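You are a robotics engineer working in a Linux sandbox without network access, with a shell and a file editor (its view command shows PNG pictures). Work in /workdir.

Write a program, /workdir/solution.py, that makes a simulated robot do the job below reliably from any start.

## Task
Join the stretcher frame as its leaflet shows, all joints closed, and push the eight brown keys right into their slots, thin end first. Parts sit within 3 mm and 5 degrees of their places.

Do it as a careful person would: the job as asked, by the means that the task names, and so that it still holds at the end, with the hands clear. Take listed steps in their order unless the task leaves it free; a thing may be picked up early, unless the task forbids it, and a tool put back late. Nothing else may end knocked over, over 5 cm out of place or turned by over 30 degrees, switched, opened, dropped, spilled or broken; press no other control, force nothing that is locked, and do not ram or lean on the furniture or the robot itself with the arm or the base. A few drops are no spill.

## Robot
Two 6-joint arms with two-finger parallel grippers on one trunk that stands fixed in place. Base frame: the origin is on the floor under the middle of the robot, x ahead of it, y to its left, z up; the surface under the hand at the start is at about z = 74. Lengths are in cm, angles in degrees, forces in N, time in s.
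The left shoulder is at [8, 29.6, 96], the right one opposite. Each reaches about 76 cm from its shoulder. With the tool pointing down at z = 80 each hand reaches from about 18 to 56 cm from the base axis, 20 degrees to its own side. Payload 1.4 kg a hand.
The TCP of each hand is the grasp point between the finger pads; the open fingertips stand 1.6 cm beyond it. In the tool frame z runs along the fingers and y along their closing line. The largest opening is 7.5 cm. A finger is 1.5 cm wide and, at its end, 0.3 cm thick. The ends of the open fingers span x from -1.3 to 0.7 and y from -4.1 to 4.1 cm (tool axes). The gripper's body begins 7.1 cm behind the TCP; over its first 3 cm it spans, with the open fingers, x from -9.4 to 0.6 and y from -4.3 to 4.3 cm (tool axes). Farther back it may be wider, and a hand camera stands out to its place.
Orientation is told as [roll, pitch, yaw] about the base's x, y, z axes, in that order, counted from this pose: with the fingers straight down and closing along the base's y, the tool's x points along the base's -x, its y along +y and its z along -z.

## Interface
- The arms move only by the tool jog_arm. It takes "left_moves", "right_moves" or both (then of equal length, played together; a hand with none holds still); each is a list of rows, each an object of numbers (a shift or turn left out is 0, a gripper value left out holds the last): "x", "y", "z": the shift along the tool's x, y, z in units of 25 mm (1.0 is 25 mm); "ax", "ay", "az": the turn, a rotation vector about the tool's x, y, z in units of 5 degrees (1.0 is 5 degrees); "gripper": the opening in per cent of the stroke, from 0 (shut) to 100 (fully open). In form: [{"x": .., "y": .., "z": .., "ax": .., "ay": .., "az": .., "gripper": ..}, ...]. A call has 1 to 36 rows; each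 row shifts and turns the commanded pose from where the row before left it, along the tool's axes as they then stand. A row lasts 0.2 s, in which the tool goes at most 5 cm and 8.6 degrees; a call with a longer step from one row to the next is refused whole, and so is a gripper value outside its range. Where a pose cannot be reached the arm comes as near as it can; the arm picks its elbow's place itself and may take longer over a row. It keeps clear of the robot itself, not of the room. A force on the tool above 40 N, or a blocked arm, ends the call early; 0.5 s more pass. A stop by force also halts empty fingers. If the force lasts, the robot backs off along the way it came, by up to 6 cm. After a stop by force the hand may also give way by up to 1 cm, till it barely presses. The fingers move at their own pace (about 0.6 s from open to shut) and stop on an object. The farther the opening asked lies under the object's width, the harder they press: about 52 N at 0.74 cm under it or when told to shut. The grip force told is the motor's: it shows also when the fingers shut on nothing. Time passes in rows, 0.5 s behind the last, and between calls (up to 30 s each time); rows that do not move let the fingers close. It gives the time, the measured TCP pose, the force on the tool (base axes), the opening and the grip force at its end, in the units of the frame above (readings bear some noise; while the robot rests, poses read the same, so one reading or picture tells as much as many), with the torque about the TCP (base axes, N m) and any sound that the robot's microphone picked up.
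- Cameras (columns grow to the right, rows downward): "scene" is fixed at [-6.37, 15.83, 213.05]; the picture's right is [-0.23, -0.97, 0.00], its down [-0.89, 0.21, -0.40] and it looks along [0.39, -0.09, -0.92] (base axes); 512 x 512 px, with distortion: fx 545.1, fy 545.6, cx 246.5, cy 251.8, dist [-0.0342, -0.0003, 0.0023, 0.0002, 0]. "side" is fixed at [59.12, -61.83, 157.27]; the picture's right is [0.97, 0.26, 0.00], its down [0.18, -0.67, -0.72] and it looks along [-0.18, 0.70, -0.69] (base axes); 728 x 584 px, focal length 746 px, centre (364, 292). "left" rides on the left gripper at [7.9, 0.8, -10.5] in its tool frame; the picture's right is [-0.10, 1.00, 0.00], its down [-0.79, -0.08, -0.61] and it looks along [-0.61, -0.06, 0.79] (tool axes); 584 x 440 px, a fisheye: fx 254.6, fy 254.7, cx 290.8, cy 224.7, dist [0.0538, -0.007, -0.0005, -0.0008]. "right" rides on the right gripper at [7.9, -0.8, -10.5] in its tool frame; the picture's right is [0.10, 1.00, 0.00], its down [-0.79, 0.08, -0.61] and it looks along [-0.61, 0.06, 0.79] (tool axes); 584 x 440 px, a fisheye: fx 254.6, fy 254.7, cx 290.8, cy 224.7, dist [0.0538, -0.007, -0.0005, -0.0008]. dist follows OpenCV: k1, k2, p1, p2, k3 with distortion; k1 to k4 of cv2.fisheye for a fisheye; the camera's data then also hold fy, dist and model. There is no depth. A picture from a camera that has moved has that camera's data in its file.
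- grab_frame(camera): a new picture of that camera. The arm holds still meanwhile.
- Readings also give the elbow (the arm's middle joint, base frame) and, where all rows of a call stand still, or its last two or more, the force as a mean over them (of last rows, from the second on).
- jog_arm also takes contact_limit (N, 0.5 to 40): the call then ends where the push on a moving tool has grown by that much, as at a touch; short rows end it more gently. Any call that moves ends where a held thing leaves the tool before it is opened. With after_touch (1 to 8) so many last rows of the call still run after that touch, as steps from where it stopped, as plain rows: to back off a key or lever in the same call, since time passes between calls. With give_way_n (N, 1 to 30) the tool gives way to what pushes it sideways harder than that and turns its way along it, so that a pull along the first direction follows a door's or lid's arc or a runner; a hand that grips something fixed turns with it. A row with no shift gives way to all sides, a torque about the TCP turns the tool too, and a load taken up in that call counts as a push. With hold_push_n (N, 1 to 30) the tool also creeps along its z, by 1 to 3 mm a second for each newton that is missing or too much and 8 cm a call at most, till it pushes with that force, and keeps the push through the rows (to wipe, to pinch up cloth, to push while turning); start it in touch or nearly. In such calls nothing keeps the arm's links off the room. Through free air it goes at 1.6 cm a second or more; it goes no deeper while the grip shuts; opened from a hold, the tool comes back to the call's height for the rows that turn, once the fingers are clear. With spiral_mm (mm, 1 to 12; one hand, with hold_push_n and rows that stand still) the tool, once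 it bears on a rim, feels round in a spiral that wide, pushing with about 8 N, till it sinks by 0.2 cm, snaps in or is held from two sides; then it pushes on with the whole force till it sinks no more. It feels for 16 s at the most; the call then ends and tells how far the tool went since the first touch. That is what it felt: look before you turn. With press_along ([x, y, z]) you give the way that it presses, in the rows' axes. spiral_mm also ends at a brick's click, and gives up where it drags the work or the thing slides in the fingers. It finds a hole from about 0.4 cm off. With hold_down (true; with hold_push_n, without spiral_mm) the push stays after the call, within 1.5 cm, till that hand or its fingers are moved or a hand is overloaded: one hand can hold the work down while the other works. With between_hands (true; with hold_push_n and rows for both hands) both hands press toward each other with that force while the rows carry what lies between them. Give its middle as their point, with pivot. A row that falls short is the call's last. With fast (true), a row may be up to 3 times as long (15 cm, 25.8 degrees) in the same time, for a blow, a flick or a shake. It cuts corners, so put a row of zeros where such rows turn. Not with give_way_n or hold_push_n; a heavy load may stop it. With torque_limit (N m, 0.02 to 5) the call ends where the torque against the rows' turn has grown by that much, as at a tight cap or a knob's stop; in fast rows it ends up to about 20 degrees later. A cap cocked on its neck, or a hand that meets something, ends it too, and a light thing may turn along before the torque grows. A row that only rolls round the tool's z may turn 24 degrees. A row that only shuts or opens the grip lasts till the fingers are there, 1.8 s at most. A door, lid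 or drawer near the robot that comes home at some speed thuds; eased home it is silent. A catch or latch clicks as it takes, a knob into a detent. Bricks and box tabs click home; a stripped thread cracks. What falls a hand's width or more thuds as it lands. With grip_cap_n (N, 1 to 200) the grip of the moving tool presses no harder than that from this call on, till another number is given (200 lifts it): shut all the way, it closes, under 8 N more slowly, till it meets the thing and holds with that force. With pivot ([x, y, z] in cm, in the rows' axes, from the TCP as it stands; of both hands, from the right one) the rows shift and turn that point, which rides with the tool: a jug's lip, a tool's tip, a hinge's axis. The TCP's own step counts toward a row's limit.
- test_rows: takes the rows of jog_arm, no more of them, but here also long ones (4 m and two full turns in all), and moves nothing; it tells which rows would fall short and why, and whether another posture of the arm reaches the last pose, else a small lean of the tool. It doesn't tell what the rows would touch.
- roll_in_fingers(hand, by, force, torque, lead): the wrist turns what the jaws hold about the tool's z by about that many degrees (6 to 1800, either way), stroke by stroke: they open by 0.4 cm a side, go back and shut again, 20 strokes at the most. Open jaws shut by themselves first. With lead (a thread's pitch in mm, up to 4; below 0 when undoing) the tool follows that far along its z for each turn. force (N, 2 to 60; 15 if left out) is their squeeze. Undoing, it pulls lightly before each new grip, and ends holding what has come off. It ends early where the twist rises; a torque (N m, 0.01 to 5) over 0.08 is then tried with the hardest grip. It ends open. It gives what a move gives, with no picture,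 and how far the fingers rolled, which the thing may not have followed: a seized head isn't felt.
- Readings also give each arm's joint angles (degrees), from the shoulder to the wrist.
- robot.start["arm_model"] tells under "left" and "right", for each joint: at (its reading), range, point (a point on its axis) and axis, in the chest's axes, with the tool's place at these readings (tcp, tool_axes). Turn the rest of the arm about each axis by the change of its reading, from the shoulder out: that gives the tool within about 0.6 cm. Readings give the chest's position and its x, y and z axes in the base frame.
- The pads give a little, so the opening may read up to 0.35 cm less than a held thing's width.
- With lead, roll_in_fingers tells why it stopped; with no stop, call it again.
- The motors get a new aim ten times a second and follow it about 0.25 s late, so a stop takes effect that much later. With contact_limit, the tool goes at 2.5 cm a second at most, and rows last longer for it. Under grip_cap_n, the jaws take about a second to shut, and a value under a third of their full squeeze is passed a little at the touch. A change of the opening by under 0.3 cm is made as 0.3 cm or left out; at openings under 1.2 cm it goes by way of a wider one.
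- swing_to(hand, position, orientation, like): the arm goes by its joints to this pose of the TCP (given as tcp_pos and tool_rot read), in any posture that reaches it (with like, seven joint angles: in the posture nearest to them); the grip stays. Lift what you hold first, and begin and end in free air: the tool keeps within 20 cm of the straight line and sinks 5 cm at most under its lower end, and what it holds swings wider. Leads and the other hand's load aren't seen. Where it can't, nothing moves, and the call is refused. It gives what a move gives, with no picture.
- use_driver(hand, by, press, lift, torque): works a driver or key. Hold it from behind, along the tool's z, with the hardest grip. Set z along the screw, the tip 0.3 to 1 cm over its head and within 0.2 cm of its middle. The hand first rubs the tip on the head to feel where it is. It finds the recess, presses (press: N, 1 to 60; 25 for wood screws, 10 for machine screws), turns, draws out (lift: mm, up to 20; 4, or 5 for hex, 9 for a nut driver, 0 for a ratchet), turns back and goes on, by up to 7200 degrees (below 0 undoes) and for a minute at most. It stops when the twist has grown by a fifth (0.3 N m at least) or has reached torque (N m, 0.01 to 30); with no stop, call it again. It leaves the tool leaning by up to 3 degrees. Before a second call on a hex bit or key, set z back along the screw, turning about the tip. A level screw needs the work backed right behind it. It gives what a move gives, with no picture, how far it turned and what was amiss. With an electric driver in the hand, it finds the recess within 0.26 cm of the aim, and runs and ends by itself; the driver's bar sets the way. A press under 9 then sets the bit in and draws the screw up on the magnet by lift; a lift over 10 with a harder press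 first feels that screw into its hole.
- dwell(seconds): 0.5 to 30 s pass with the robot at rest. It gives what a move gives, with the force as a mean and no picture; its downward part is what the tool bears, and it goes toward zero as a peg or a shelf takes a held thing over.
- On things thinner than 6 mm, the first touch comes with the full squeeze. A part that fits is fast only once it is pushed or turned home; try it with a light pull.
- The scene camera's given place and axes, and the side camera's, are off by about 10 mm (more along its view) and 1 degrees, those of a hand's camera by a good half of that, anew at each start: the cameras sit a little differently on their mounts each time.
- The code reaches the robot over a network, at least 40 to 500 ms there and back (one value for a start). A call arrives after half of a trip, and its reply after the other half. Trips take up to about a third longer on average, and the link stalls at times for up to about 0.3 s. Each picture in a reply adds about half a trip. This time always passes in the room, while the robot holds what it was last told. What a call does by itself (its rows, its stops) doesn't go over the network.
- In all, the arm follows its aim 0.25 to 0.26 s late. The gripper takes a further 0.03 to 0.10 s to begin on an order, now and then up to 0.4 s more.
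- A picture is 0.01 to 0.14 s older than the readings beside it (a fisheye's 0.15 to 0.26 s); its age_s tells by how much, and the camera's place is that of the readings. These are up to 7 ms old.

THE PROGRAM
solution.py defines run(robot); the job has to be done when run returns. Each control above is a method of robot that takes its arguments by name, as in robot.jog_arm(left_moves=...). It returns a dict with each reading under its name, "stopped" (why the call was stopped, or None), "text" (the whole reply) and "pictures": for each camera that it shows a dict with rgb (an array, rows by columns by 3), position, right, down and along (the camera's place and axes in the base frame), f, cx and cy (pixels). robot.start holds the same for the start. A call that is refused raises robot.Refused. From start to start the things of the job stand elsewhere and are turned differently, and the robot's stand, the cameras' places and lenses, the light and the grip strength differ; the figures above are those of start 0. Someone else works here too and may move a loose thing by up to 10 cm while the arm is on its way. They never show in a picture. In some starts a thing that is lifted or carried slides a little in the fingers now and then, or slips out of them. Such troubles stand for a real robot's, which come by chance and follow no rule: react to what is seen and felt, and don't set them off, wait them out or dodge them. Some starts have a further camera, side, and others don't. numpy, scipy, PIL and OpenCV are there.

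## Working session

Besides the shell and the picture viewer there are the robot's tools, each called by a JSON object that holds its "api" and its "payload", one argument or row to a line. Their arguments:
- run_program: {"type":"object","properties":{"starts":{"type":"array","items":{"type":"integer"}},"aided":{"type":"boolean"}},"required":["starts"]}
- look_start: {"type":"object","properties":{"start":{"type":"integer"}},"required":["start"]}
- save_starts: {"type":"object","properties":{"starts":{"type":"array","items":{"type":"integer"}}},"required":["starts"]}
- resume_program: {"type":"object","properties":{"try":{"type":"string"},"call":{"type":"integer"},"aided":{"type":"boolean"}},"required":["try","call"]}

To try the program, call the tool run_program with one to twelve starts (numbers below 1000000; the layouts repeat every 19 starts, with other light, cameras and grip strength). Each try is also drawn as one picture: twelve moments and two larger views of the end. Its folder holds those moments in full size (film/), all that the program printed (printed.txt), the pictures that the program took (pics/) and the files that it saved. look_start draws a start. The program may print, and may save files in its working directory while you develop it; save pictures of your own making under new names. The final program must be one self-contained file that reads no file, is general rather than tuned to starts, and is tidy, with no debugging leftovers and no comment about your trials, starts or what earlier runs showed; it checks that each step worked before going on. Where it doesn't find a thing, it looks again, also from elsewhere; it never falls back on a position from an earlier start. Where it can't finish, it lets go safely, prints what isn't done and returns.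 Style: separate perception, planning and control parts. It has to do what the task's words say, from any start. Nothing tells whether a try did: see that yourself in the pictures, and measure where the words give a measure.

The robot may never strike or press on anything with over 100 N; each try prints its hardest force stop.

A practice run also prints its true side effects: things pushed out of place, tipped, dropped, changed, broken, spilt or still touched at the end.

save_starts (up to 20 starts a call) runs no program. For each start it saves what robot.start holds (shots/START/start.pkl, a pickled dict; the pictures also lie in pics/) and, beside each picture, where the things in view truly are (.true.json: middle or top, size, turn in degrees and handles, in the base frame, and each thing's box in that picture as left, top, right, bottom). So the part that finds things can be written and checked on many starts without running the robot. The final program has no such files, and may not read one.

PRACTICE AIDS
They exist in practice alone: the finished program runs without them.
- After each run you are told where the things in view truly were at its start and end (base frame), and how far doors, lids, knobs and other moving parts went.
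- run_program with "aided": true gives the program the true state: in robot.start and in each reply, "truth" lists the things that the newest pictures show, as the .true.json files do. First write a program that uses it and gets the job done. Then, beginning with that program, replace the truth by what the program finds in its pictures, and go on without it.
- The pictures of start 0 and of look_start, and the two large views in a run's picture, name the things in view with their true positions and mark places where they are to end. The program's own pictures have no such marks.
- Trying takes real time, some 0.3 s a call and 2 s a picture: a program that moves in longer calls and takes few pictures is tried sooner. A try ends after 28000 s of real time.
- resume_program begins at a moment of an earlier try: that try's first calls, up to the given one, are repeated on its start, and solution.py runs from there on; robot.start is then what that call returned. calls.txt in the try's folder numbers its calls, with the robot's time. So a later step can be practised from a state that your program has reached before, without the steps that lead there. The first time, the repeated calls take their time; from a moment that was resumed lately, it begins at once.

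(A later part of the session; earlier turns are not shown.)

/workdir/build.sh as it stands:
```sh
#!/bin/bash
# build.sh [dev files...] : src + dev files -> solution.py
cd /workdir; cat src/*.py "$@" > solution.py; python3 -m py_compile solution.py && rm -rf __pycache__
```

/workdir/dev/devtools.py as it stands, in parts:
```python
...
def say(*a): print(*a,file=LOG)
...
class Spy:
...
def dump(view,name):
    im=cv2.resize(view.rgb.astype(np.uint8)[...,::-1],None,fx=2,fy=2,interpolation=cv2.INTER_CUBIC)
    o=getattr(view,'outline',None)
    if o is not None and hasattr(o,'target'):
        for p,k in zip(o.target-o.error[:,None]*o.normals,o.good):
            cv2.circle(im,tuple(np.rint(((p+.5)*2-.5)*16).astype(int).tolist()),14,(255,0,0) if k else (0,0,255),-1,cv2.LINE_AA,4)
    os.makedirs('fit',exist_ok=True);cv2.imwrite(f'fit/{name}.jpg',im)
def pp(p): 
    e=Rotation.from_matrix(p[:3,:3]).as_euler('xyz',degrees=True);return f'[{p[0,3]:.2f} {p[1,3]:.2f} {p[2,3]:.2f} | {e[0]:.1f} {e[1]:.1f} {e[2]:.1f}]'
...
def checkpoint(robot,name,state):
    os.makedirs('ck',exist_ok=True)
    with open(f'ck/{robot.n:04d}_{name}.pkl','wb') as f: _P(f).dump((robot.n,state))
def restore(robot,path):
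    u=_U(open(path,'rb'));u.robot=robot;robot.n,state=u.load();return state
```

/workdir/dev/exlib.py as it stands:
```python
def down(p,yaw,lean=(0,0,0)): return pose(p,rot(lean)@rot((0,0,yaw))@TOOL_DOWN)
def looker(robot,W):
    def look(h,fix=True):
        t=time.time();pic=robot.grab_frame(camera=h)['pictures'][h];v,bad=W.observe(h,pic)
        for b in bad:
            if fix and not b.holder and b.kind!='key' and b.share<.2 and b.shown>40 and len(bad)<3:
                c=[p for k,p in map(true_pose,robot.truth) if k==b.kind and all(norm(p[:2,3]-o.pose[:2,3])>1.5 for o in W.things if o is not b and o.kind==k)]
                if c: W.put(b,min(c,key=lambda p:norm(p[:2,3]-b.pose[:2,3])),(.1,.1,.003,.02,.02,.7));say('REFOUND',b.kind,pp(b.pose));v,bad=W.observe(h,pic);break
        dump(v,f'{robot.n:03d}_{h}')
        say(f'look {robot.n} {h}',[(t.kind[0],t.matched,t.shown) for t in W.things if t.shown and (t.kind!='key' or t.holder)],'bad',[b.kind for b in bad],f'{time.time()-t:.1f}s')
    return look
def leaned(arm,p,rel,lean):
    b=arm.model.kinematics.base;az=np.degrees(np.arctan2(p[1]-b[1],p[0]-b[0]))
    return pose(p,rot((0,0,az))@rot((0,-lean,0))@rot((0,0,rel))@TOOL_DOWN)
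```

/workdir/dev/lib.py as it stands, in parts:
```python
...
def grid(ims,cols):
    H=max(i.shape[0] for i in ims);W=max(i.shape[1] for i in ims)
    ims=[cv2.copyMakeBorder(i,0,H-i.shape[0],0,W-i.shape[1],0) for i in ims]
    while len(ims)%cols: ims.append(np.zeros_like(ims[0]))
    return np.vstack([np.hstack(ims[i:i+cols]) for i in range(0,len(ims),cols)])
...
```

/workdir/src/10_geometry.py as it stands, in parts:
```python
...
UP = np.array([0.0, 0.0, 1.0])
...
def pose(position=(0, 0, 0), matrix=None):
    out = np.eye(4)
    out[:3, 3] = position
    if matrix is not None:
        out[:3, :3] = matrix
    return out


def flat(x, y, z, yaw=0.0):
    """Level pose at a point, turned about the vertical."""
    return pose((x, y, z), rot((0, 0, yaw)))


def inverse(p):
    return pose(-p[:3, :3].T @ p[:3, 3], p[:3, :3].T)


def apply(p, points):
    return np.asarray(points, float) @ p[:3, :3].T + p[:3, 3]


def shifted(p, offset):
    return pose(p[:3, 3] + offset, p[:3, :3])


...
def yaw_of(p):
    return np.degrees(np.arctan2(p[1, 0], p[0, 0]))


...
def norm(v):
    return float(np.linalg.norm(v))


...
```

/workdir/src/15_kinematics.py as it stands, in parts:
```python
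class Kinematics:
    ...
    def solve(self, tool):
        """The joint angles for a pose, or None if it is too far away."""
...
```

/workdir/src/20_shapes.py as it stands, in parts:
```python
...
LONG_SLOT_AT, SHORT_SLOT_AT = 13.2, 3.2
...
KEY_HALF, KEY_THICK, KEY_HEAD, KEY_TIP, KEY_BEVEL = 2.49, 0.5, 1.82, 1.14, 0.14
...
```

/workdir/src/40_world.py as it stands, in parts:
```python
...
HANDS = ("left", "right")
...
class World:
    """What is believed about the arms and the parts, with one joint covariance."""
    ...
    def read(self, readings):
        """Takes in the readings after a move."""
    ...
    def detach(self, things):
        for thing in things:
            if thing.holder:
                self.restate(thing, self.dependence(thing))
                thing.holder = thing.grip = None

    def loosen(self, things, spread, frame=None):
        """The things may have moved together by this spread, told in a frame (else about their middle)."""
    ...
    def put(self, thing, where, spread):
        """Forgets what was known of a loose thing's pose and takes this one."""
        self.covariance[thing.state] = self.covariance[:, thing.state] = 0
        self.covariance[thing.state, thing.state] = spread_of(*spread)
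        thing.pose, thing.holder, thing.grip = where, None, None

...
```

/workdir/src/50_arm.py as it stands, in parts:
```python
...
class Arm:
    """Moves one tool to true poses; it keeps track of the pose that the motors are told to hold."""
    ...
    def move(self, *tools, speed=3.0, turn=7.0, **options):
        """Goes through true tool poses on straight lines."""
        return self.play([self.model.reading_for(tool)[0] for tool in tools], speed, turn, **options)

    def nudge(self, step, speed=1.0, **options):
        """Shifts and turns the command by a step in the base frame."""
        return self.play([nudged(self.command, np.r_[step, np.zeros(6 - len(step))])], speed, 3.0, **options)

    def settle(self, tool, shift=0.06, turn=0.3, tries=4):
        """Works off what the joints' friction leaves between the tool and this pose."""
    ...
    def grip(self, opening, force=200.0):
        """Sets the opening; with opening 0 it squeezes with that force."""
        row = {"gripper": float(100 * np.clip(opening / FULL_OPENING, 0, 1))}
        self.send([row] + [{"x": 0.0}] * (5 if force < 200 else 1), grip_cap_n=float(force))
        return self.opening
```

```bash
cd /workdir && cat > dev/ex9.py <<'EOF'
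def run(robot):
    robot=Spy(robot);W,A,long,short,F,key=restore(robot,'/workdir/runs/012_start14/ck/0201_scan.pkl');L,R=A['left'],A['right'];look=looker(robot,W)
    def tk(): return min((t['centre'] for t in robot.truth if t['name']=='canvas key'),key=lambda c:norm(c-key.pose[:3,3]))
    def kgoal(depth,z=0): return long.pose@flat(LONG_SLOT_AT*np.sign(-long.pose[1,0]),1.6+KEY_HALF-depth,z,-90)
    def krel(): return pp(inverse(kgoal(0))@key.pose),pp(key.pose),tk()
    d=kgoal(0)[:3,0]
    def lk(k=1):
        W.loosen([long],(.2,.1,0,0,0,1));W.loosen([short],(.2,.1,0,0,0,1));W.loosen([key],k*np.array((.02,.02,.02,.3,.5,.5)),R.tool);look('right');say('krel',krel(),'long',pp(long.pose))
    R.nudge(-UP*.35-d*.1);lk()
    R.grip(0,5);lk(3)
    for i in range(9):
        R.nudge(d*.35);lk(2)
    R.grip(3);W.detach([key]);R.move(shifted(R.tool,(0,0,4)),speed=1);lk(5)
    checkpoint(robot,'half',(W,A,long,short,F,key))
    R.grip(7.5)
    head=apply(key.pose,(-KEY_HALF,0,0));back=apply(kgoal(0),(KEY_HALF+3.2,0,0));say('span',norm(head-back))
    T=down((head+back)/2,yaw_of(long.pose)+180);T[2,3]=76.3
    R.move(shifted(T,(0,0,4.5)));look('right');R.move(T,speed=.7);R.settle(T,.1,1);look('right')
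    for f in (3,5,8,12,18,25,35,200):
        R.grip(0,f);say('SQUEEZE',f,R.opening)
    R.grip(7.5);R.move(shifted(R.tool,(0,0,4.5)),speed=1)
    W.put(key,kgoal(8.18-5.9),(.5,.1,.03,.5,1,2));lk(3);lk(1)
    checkpoint(robot,'squeezed',(W,A,long,short,F,key))
EOF
./build.sh dev/devtools.py dev/exlib.py dev/ex9.py; ls runs/012_start14/ck
```

```text
0201_scan.pkl
```

{"api": "resume_program", "payload": {
  "try": "012_start14",
  "call": 201,
  "aided": true
}}

```text
start 14: the program ran to its end; ended at 280 s after 44 calls; force stops 0; side effects: none; picture: runs/013_start14/film.png
truly, at the start (base frame, cm): stamped stretcher bar middle [62.6, 10.1, 75.7], turned -92.0 degrees; long stretcher bar middle [31.0, 9.9, 75.7], turned 92.0 degrees; short stretcher bar middle [47.4, -0.1, 75.7], turned 63.0 degrees; short stretcher bar middle [45.4, 30.0, 75.7], turned 121.0 degrees; cross brace middle [48.4, 19.1, 75.7], turned -100.0 degrees; canvas key middle [39.8, -18.7, 75.9], turned -174.0 degrees; canvas key middle [40.7, -26.7, 75.9], turned -174.0 degrees; canvas key middle [45.0, -18.2, 75.9], turned -174.0 degrees; canvas key middle [45.9, -26.1, 75.9], turned -174.0 degrees; canvas key middle [50.2, -17.6, 75.9], turned -174.0 degrees; canvas key middle [51.1, -25.5, 75.9], turned -174.0 degrees; canvas key middle [55.3, -17.0, 75.9], turned -174.0 degrees; canvas key middle [56.2, -24.9, 75.9], turned -174.0 degrees; key rest middle [48.1, -22.3, 74.8], turned -84.0 degrees; green small tube middle [49.4, -45.4, 75.4], turned -90.0 degrees; black small tube middle [54.6, -45.4, 75.4], turned -90.0 degrees
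truly, at the end (base frame, cm): stamped stretcher bar middle [62.6, 10.1, 75.7], turned -92.0 degrees; long stretcher bar middle [27.9, 10.4, 75.7], turned 82.0 degrees; short stretcher bar middle [36.4, -8.3, 75.7], turned 88.0 degrees; short stretcher bar middle [45.4, 30.0, 75.7], turned 121.0 degrees; cross brace middle [48.4, 19.1, 75.7], turned -100.0 degrees; canvas key middle [27.8, -2.9, 75.7], turned 83.0 degrees; canvas key middle [40.7, -26.7, 75.9], turned -174.0 degrees; canvas key middle [45.0, -18.2, 75.9], turned -174.0 degrees; canvas key middle [45.9, -26.1, 75.9], turned -174.0 degrees; canvas key middle [50.2, -17.6, 75.9], turned -174.0 degrees; canvas key middle [51.1, -25.5, 75.9], turned -174.0 degrees; canvas key middle [55.3, -17.0, 75.9], turned -174.0 degrees; canvas key middle [56.2, -24.9, 75.9], turned -174.0 degrees; key rest middle [48.1, -22.3, 74.8], turned -84.0 degrees; dipper cup middle [34.0, 51.5, 75.7], turned 90.0 degrees; dipper cup middle [42.0, 51.5, 75.7], turned 90.0 degrees
```

```bash
cd /workdir && cat runs/013_start14/log.txt | cut -c1-230 | grep -v '^look.*bad \[\]'
```

```text
   #202 r n=1 t=226.2 p=[33.33, -1.72, 77.08] r=[2.1, -3.1, -4.1] F=[-0.5, 0.3, -1.3] w=1.65 g=54.8  
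krel ('[0.50 -0.16 0.18 | 0.2 1.6 0.9]', '[31.49 -2.81 75.88 | 0.2 1.7 177.8]', [31.5, -2.9, 76.0]) long [28.62 10.41 75.70 | 0.0 0.0 -93.1]
   #204 r n=6 t=228.7 p=[33.36, -1.67, 77.11] r=[2.0, -3.0, -4.1] F=[-1.0, -1.0, 0.6] w=1.71 g=9.3 {'grip_cap_n': 5.0} 
krel ('[0.50 -0.18 0.26 | 0.3 1.4 1.3]', '[31.52 -2.78 75.96 | 0.3 1.4 178.0]', [31.6, -2.8, 75.9]) long [28.66 10.42 75.70 | 0.0 0.0 -93.2]
   #206 r n=1 t=230.1 p=[32.93, -1.81, 76.98] r=[1.7, -2.7, -4.0] F=[2.4, 1.0, -0.8] w=1.71 g=9.3  
krel ('[0.95 0.03 0.15 | 0.7 0.9 1.4]', '[31.06 -2.96 75.85 | 0.7 0.9 178.2]', [31.1, -3.0, 75.8]) long [28.68 10.43 75.70 | 0.0 0.0 -93.3]
   #208 r n=1 t=231.5 p=[32.69, -1.75, 76.99] r=[1.7, -2.7, -3.9] F=[1.5, 0.8, 0.1] w=1.71 g=8.4  
krel ('[1.18 0.00 0.17 | 0.8 0.7 1.6]', '[30.80 -2.92 75.87 | 0.7 0.7 178.3]', [30.9, -3.0, 75.8]) long [28.66 10.43 75.70 | 0.0 0.0 -93.3]
   #210 r n=1 t=233.0 p=[32.36, -1.73, 76.98] r=[1.9, -2.8, -3.9] F=[1.5, 1.2, -1.0] w=1.71 g=8.8  
krel ('[1.26 -0.03 0.17 | 0.6 0.8 2.3]', '[30.48 -2.89 75.87 | 0.6 0.8 178.6]', [30.6, -3.0, 75.8]) long [28.51 10.43 75.70 | 0.0 0.0 -93.7]
   #212 r n=1 t=234.4 p=[31.88, -1.7, 76.96] r=[1.8, -2.7, -3.9] F=[0.9, 0.8, 0.0] w=1.71 g=9.1  
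krel ('[1.34 -0.06 0.18 | 0.6 0.6 3.2]', '[29.99 -2.86 75.88 | 0.6 0.6 178.7]', [30.1, -2.9, 75.8]) long [28.27 10.45 75.70 | 0.0 0.0 -94.4]
   #214 r n=1 t=235.8 p=[31.56, -1.63, 77.0] r=[1.9, -2.8, -3.9] F=[2.7, 1.2, -0.2] w=1.71 g=8.9  
krel ('[1.39 -0.10 0.20 | 0.4 0.6 3.9]', '[29.66 -2.80 75.90 | 0.4 0.6 178.9]', [29.7, -2.9, 75.8]) long [28.11 10.48 75.70 | -0.0 0.0 -95.0]
   #216 r n=1 t=237.2 p=[31.19, -1.6, 76.97] r=[1.9, -2.7, -3.9] F=[2.4, 0.1, -0.9] w=1.71 g=8.9  
krel ('[1.41 -0.12 0.19 | 0.4 0.5 4.7]', '[29.29 -2.79 75.89 | 0.4 0.5 178.9]', [29.4, -2.9, 75.8]) long [27.95 10.49 75.70 | -0.0 0.0 -95.8]
   #218 r n=1 t=238.6 p=[30.83, -1.57, 76.97] r=[1.9, -2.7, -3.9] F=[1.4, 0.9, -0.2] w=1.71 g=9.2  
krel ('[1.45 -0.15 0.19 | 0.4 0.4 5.4]', '[28.92 -2.76 75.89 | 0.4 0.4 178.7]', [29.0, -2.9, 75.8]) long [27.82 10.51 75.70 | -0.0 0.0 -96.7]
   #220 r n=1 t=240.0 p=[30.56, -1.56, 76.94] r=[1.9, -2.7, -3.9] F=[1.5, 0.3, -1.0] w=1.71 g=9.5  
krel ('[1.55 -0.16 0.18 | 0.3 0.4 5.8]', '[28.66 -2.74 75.88 | 0.3 0.4 178.6]', [28.8, -2.8, 75.8]) long [27.75 10.51 75.70 | -0.0 0.0 -97.1]
   #222 r n=1 t=241.4 p=[30.12, -1.53, 76.98] r=[1.8, -2.6, -3.9] F=[1.4, 0.6, -1.4] w=1.71 g=9.0  
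krel ('[1.55 -0.20 0.23 | 0.3 0.2 7.2]', '[28.22 -2.73 75.93 | 0.3 0.2 178.8]', [28.3, -2.8, 75.8]) long [27.60 10.51 75.70 | -0.0 0.0 -98.4]
   #224 r n=2 t=243.2 p=[30.1, -1.57, 76.96] r=[1.9, -2.5, -3.9] F=[1.5, 1.2, -1.1] w=3.0 g=0.1 {'grip_cap_n': 200.0} 
   #225 r n=7 t=245.3 p=[30.01, -1.7, 80.74] r=[2.0, -2.6, -3.9] F=[-0.3, -0.2, -0.7] w=3.0 g=0.0  
krel ('[1.74 -0.12 0.24 | 0.7 -1.1 6.4]', '[28.03 -2.79 75.94 | 0.7 -1.1 178.0]', [28.3, -2.8, 75.6]) long [27.61 10.49 75.70 | -0.0 0.0 -98.4]
   #227 r n=2 t=247.1 p=[30.0, -1.7, 80.8] r=[1.9, -2.6, -3.9] F=[-0.2, -0.1, -0.4] w=7.5 g=0.0 {'grip_cap_n': 200.0} 
span 6.4419963049186615
   #228 r n=15 t=250.8 p=[26.54, -1.47, 80.78] r=[-1.2, -2.1, 79.6] F=[1.2, 1.7, -0.6] w=7.5 g=0.1  
look 229 right [('l', 136, 136), ('l', 122, 153), ('s', 190, 194), ('r', 50, 53)] bad ['key'] 1.6s
   #230 r n=10 t=254.0 p=[26.52, -1.43, 76.48] r=[-1.3, -2.2, 79.6] F=[-0.4, 0.5, 0.1] w=7.5 g=0.1  
   #231 r n=1 t=254.8 p=[26.54, -1.47, 76.23] r=[-0.9, -2.1, 79.8] F=[-1.2, -0.8, 0.1] w=7.5 g=0.0  
   #232 r n=1 t=255.7 p=[26.65, -1.44, 76.21] r=[-0.9, -2.1, 79.8] F=[-0.2, -0.7, 0.6] w=7.5 g=0.0  
   #234 r n=6 t=262.9 p=[26.65, -1.43, 76.21] r=[-0.9, -2.1, 80.2] F=[-1.5, -0.6, -0.5] w=5.78 g=2.2 {'grip_cap_n': 3.0} 
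SQUEEZE 3 5.78
   #235 r n=6 t=264.7 p=[26.63, -1.41, 76.22] r=[-0.9, -2.2, 80.3] F=[-0.6, 0.6, 0.0] w=5.76 g=7.0 {'grip_cap_n': 5.0} 
SQUEEZE 5 5.76
   #236 r n=6 t=266.6 p=[26.63, -1.41, 76.22] r=[-0.9, -2.2, 80.3] F=[-0.2, 0.5, -0.3] w=5.74 g=6.7 {'grip_cap_n': 8.0} 
SQUEEZE 8 5.74
   #237 r n=6 t=268.5 p=[26.63, -1.41, 76.22] r=[-0.8, -2.2, 80.4] F=[-0.8, 1.1, 0.3] w=5.74 g=9.7 {'grip_cap_n': 12.0} 
SQUEEZE 12 5.74
   #238 r n=6 t=270.4 p=[26.62, -1.4, 76.22] r=[-0.8, -2.2, 80.4] F=[-0.1, 0.0, -0.3] w=5.72 g=15.6 {'grip_cap_n': 18.0} 
SQUEEZE 18 5.72
   #239 r n=6 t=272.3 p=[26.68, -1.43, 76.21] r=[-0.8, -2.2, 80.5] F=[-0.9, -0.6, -0.7] w=5.68 g=26.3 {'grip_cap_n': 25.0} 
SQUEEZE 25 5.68
   #240 r n=6 t=274.2 p=[26.67, -1.42, 76.21] r=[-0.8, -2.2, 80.6] F=[-0.8, 0.7, -0.7] w=5.68 g=32.6 {'grip_cap_n': 35.0} 
SQUEEZE 35 5.68
   #241 r n=2 t=275.3 p=[26.67, -1.42, 76.21] r=[-0.8, -2.2, 80.5] F=[-0.5, -0.9, 0.0] w=5.64 g=53.5 {'grip_cap_n': 200.0} 
SQUEEZE 200 5.64
   #242 r n=2 t=276.6 p=[26.67, -1.42, 76.21] r=[-0.8, -2.2, 80.5] F=[0.1, -0.1, 0.7] w=7.5 g=0.1 {'grip_cap_n': 200.0} 
   #243 r n=8 t=278.9 p=[26.67, -1.54, 80.62] r=[-0.7, -2.1, 80.3] F=[0.6, -0.2, -1.1] w=7.5 g=0.1  
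krel ('[2.40 -0.09 0.00 | -0.5 0.0 -0.1]', '[27.76 -2.76 75.70 | -0.5 0.0 172.0]', [27.8, -2.9, 75.7]) long [27.89 10.45 75.70 | -0.0 0.0 -97.9]
krel ('[2.40 -0.08 0.00 | -0.4 0.1 0.4]', '[27.76 -2.77 75.70 | -0.4 0.1 172.5]', [27.8, -2.9, 75.7]) long [27.90 10.45 75.70 | -0.0 0.0 -97.9]
```

```bash
cd /workdir
cat > dev/ex10.py <<'EOF'
def run(robot):
    robot=Spy(robot);W=World(robot.start);A={h:Arm(robot,W,h) for h in HANDS};L,R=A['left'],A['right']
    rng=np.random.default_rng(1);K=L.model.kinematics;data=[]
    def rec(): data.append((L.command.copy(),L.model.reading.copy(),K.solve(L.command),K.solve(L.model.reading),L.force.copy()))
    for p,yaw in (((40,8,82),0),((44,25,82),-90),((36,33,82),80),((42,5,82),-90)):
        L.move(down(p,yaw));rec()
        for i in range(25):
            s=rng.choice((.1,.2,.4,1));L.nudge(np.r_[rng.normal(size=3)*s*.6,rng.normal(size=3)*s*rng.choice((0,1))]);rec()
        for d in (np.array((.2,0,0)),np.array((0,0,-.1)),np.array((0,0,.1))):
            for i in range(6): L.nudge(d);rec()
    pickle.dump(data,open('data.pkl','wb'))
EOF
./build.sh dev/devtools.py dev/exlib.py dev/ex10.py
```

```text
(no output)
```

{"api": "run_program", "payload": {
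  "starts": [3,22]
}}

```text
start 3: the program ran to its end; ended at 177 s after 176 calls; force stops 0; side effects: none; picture: runs/014_start3/film.png
truly, at the start (base frame, cm): stamped stretcher bar middle [54.6, 14.2, 75.7], turned -89.0 degrees; long stretcher bar middle [25.6, 5.6, 75.7], turned 88.0 degrees; short stretcher bar middle [39.2, 13.3, 75.7], turned 83.0 degrees; short stretcher bar middle [34.6, 39.1, 75.7], turned -111.0 degrees; cross brace middle [55.2, 39.6, 75.7], turned -93.0 degrees; canvas key middle [36.1, -10.6, 75.9], turned 177.0 degrees; canvas key middle [35.7, -18.6, 75.9], turned 177.0 degrees; canvas key middle [41.3, -10.9, 75.9], turned 177.0 degrees; canvas key middle [40.9, -18.9, 75.9], turned 177.0 degrees; canvas key middle [46.5, -11.2, 75.9], turned 177.0 degrees; canvas key middle [46.1, -19.2, 75.9], turned 177.0 degrees; canvas key middle [51.7, -11.5, 75.9], turned 177.0 degrees; canvas key middle [51.3, -19.5, 75.9], turned 177.0 degrees; paint box middle [43.8, -47.0, 75.3], turned -90.0 degrees; green small tube middle [44.4, -40.4, 75.4], turned -90.0 degrees; yellow small tube middle [44.4, -53.6, 75.4], turned 90.0 degrees
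truly, at the end (base frame, cm): stamped stretcher bar middle [54.6, 14.2, 75.7], turned -89.0 degrees; long stretcher bar middle [25.6, 5.6, 75.7], turned 88.0 degrees; short stretcher bar middle [39.2, 13.3, 75.7], turned 83.0 degrees; short stretcher bar middle [34.6, 39.1, 75.7], turned -111.0 degrees; cross brace middle [55.2, 39.6, 75.7], turned -93.0 degrees; canvas key middle [36.1, -10.6, 75.9], turned 177.0 degrees; canvas key middle [35.7, -18.6, 75.9], turned 177.0 degrees; canvas key middle [41.3, -10.9, 75.9], turned 177.0 degrees; canvas key middle [40.9, -18.9, 75.9], turned 177.0 degrees; canvas key middle [46.5, -11.2, 75.9], turned 177.0 degrees; canvas key middle [46.1, -19.2, 75.9], turned 177.0 degrees; canvas key middle [51.7, -11.5, 75.9], turned 177.0 degrees; canvas key middle [51.3, -19.5, 75.9], turned 177.0 degrees; key rest middle [43.7, -15.5, 74.8], turned -93.0 degrees; paint box middle [43.8, -47.0, 75.3], turned -90.0 degrees; green small tube middle [44.4, -40.4, 75.4], turned -90.0 degrees

start 22: the program ran to its end; ended at 209 s after 176 calls; force stops 0; side effects: none; picture: runs/014_start22/film.png
truly, at the start (base frame, cm): stamped stretcher bar middle [54.6, 14.2, 75.7], turned -89.0 degrees; long stretcher bar middle [25.6, 5.6, 75.7], turned 88.0 degrees; short stretcher bar middle [39.2, 13.3, 75.7], turned 83.0 degrees; short stretcher bar middle [34.6, 39.1, 75.7], turned -111.0 degrees; cross brace middle [55.2, 39.6, 75.7], turned -93.0 degrees; canvas key middle [36.1, -10.6, 75.9], turned 177.0 degrees; canvas key middle [35.7, -18.6, 75.9], turned 177.0 degrees; canvas key middle [41.3, -10.9, 75.9], turned 177.0 degrees; canvas key middle [40.9, -18.9, 75.9], turned 177.0 degrees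; canvas key middle [46.5, -11.2, 75.9], turned 177.0 degrees; canvas key middle [46.1, -19.2, 75.9], turned 177.0 degrees; canvas key middle [51.7, -11.5, 75.9], turned 177.0 degrees; canvas key middle [51.3, -19.5, 75.9], turned 177.0 degrees; key rest middle [43.7, -15.5, 74.8], turned -93.0 degrees; green small tube middle [44.4, -40.4, 75.4], turned -90.0 degrees; black small tube middle [49.6, -40.4, 75.4], turned -90.0 degrees
truly, at the end (base frame, cm): stamped stretcher bar middle [54.6, 14.2, 75.7], turned -89.0 degrees; long stretcher bar middle [25.6, 5.6, 75.7], turned 88.0 degrees; short stretcher bar middle [39.2, 13.3, 75.7], turned 83.0 degrees; short stretcher bar middle [34.6, 39.1, 75.7], turned -111.0 degrees; cross brace middle [55.2, 39.6, 75.7], turned -93.0 degrees; canvas key middle [36.1, -10.6, 75.9], turned 177.0 degrees; canvas key middle [35.7, -18.6, 75.9], turned 177.0 degrees; canvas key middle [41.3, -10.9, 75.9], turned 177.0 degrees; canvas key middle [40.9, -18.9, 75.9], turned 177.0 degrees; canvas key middle [46.5, -11.2, 75.9], turned 177.0 degrees; canvas key middle [46.1, -19.2, 75.9], turned 177.0 degrees; canvas key middle [51.7, -11.5, 75.9], turned 177.0 degrees; canvas key middle [51.3, -19.5, 75.9], turned 177.0 degrees; key rest middle [43.7, -15.5, 74.8], turned -93.0 degrees; green small tube middle [44.4, -40.4, 75.4], turned -90.0 degrees; stretcher leaflet middle [79.1, 21.4, 87.3], turned -95.0 degrees
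```

```bash
cd /workdir && cat > dev/t10.py <<'EOF'
exec(open('/workdir/dev/lib.py').read())
ims=[]
for f in sorted(glob.glob('/workdir/runs/01[45]*/data.pkl')):
    d=pickle.load(open(f,'rb'));C=np.array([x[2] for x in d]);Q=np.array([x[3] for x in d])
    O=(C-Q)[1:];M=np.diff(Q,axis=0);blk=np.arange(1,len(d))//44
    row=[]
    for j in range(6):
        im=np.full((300,300,3),255,np.uint8);cv2.line(im,(150,0),(150,300),(200,200,200));cv2.line(im,(0,150),(300,150),(200,200,200))
        for m,o,b in zip(M[:,j],O[:,j],blk): cv2.circle(im,(int(150+np.clip(m,-1.4,1.4)*100),int(150-o*100)),2,[(255,0,0),(0,160,0),(0,0,255),(0,0,0)][b],-1)
        row.append(im)
        up,dn=O[M[:,j]>.15,j],O[M[:,j]<-.15,j];print(j,'up %.2f %.2f dn %.2f %.2f'%(up.mean(),up.std(),dn.mean(),dn.std()))
    ims+=row
cv2.imwrite('/workdir/pics/m.png',grid(ims,6))
EOF
python3 dev/t10.py
```

```text
0 up 0.05 0.10 dn -0.03 0.11
1 up 0.11 0.18 dn -0.17 0.20
2 up 0.01 0.26 dn -0.10 0.28
3 up 0.25 0.26 dn -0.06 0.26
4 up 0.09 0.15 dn -0.34 0.17
5 up 0.15 0.11 dn -0.33 0.14
0 up 0.03 0.08 dn -0.06 0.11
1 up -0.02 0.16 dn -0.30 0.15
2 up 0.14 0.30 dn 0.09 0.25
3 up 0.12 0.19 dn -0.17 0.24
4 up 0.16 0.13 dn -0.24 0.14
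5 up 0.25 0.10 dn -0.30 0.16
```

View /workdir/pics/m.png

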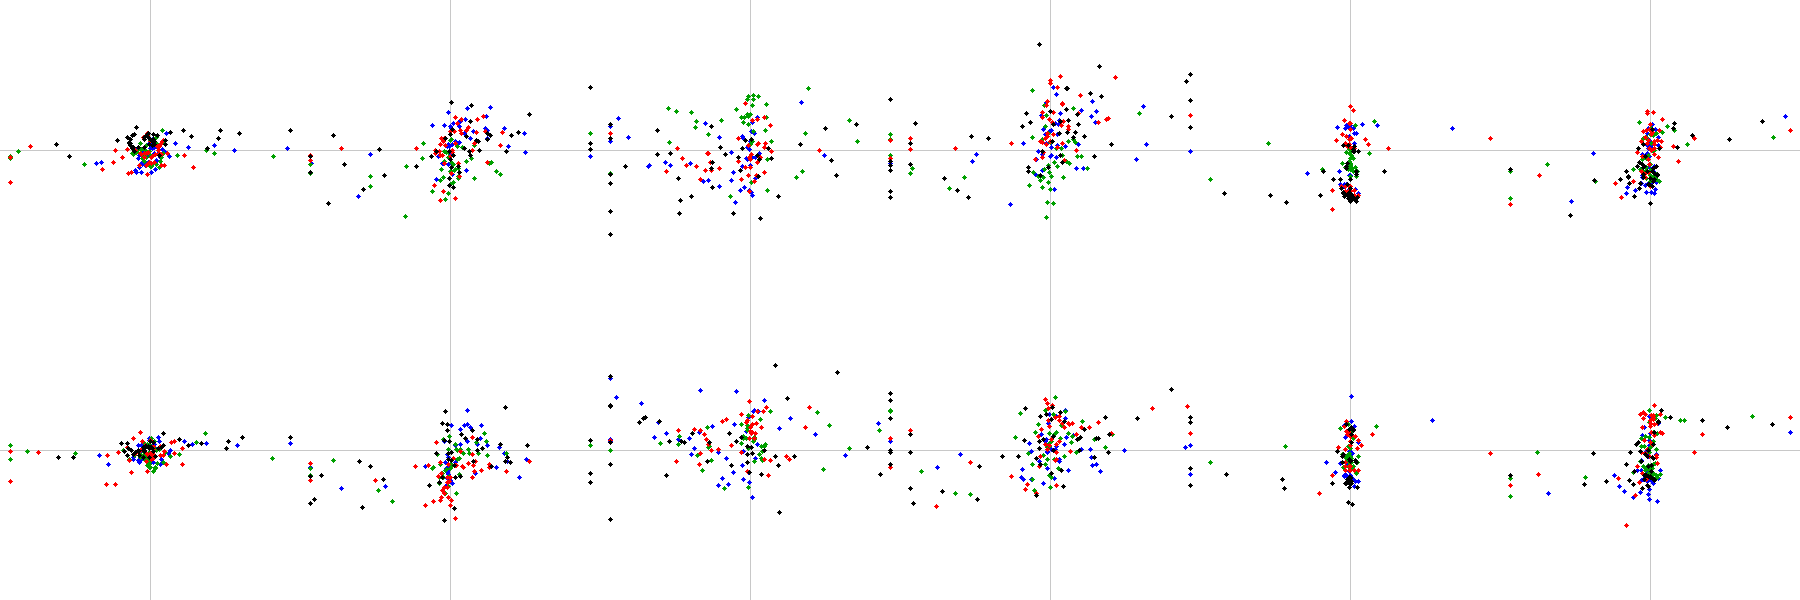

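```bash
cd /workdir && ls && wc -l src/* dev/* && cat build.sh
```

```text
build.sh
dev
lay.py
pics
runs
shots
solution.py
src
start0
  102 src/10_geometry.py
   62 src/15_kinematics.py
  127 src/20_shapes.py
  290 src/30_edges.py
  283 src/40_world.py
   80 src/50_arm.py
   37 dev/base.py
   10 dev/crop.py
   45 dev/devtools.py
   20 dev/ex1.py
   11 dev/ex10.py
   25 dev/ex2.py
   39 dev/ex3.py
   34 dev/ex4.py
   40 dev/ex5.py
   11 dev/ex6.py
   43 dev/ex7.py
   23 dev/ex8.py
   23 dev/ex9.py
   14 dev/exlib.py
   27 dev/kin.py
   28 dev/lib.py
   64 dev/lib0.py
   11 dev/mont.py
   10 dev/t1.py
   13 dev/t10.py
   15 dev/t2.py
   24 dev/t3.py
   56 dev/t4.py
   48 dev/t5.py
   24 dev/t6.py
   27 dev/t7.py
   13 dev/t8.py
    5 dev/t9.py
 1684 total
#!/bin/bash
# build.sh [dev files...] : src + dev files -> solution.py
cd /workdir; cat src/*.py "$@" > solution.py; python3 -m py_compile solution.py && rm -rf __pycache__
```

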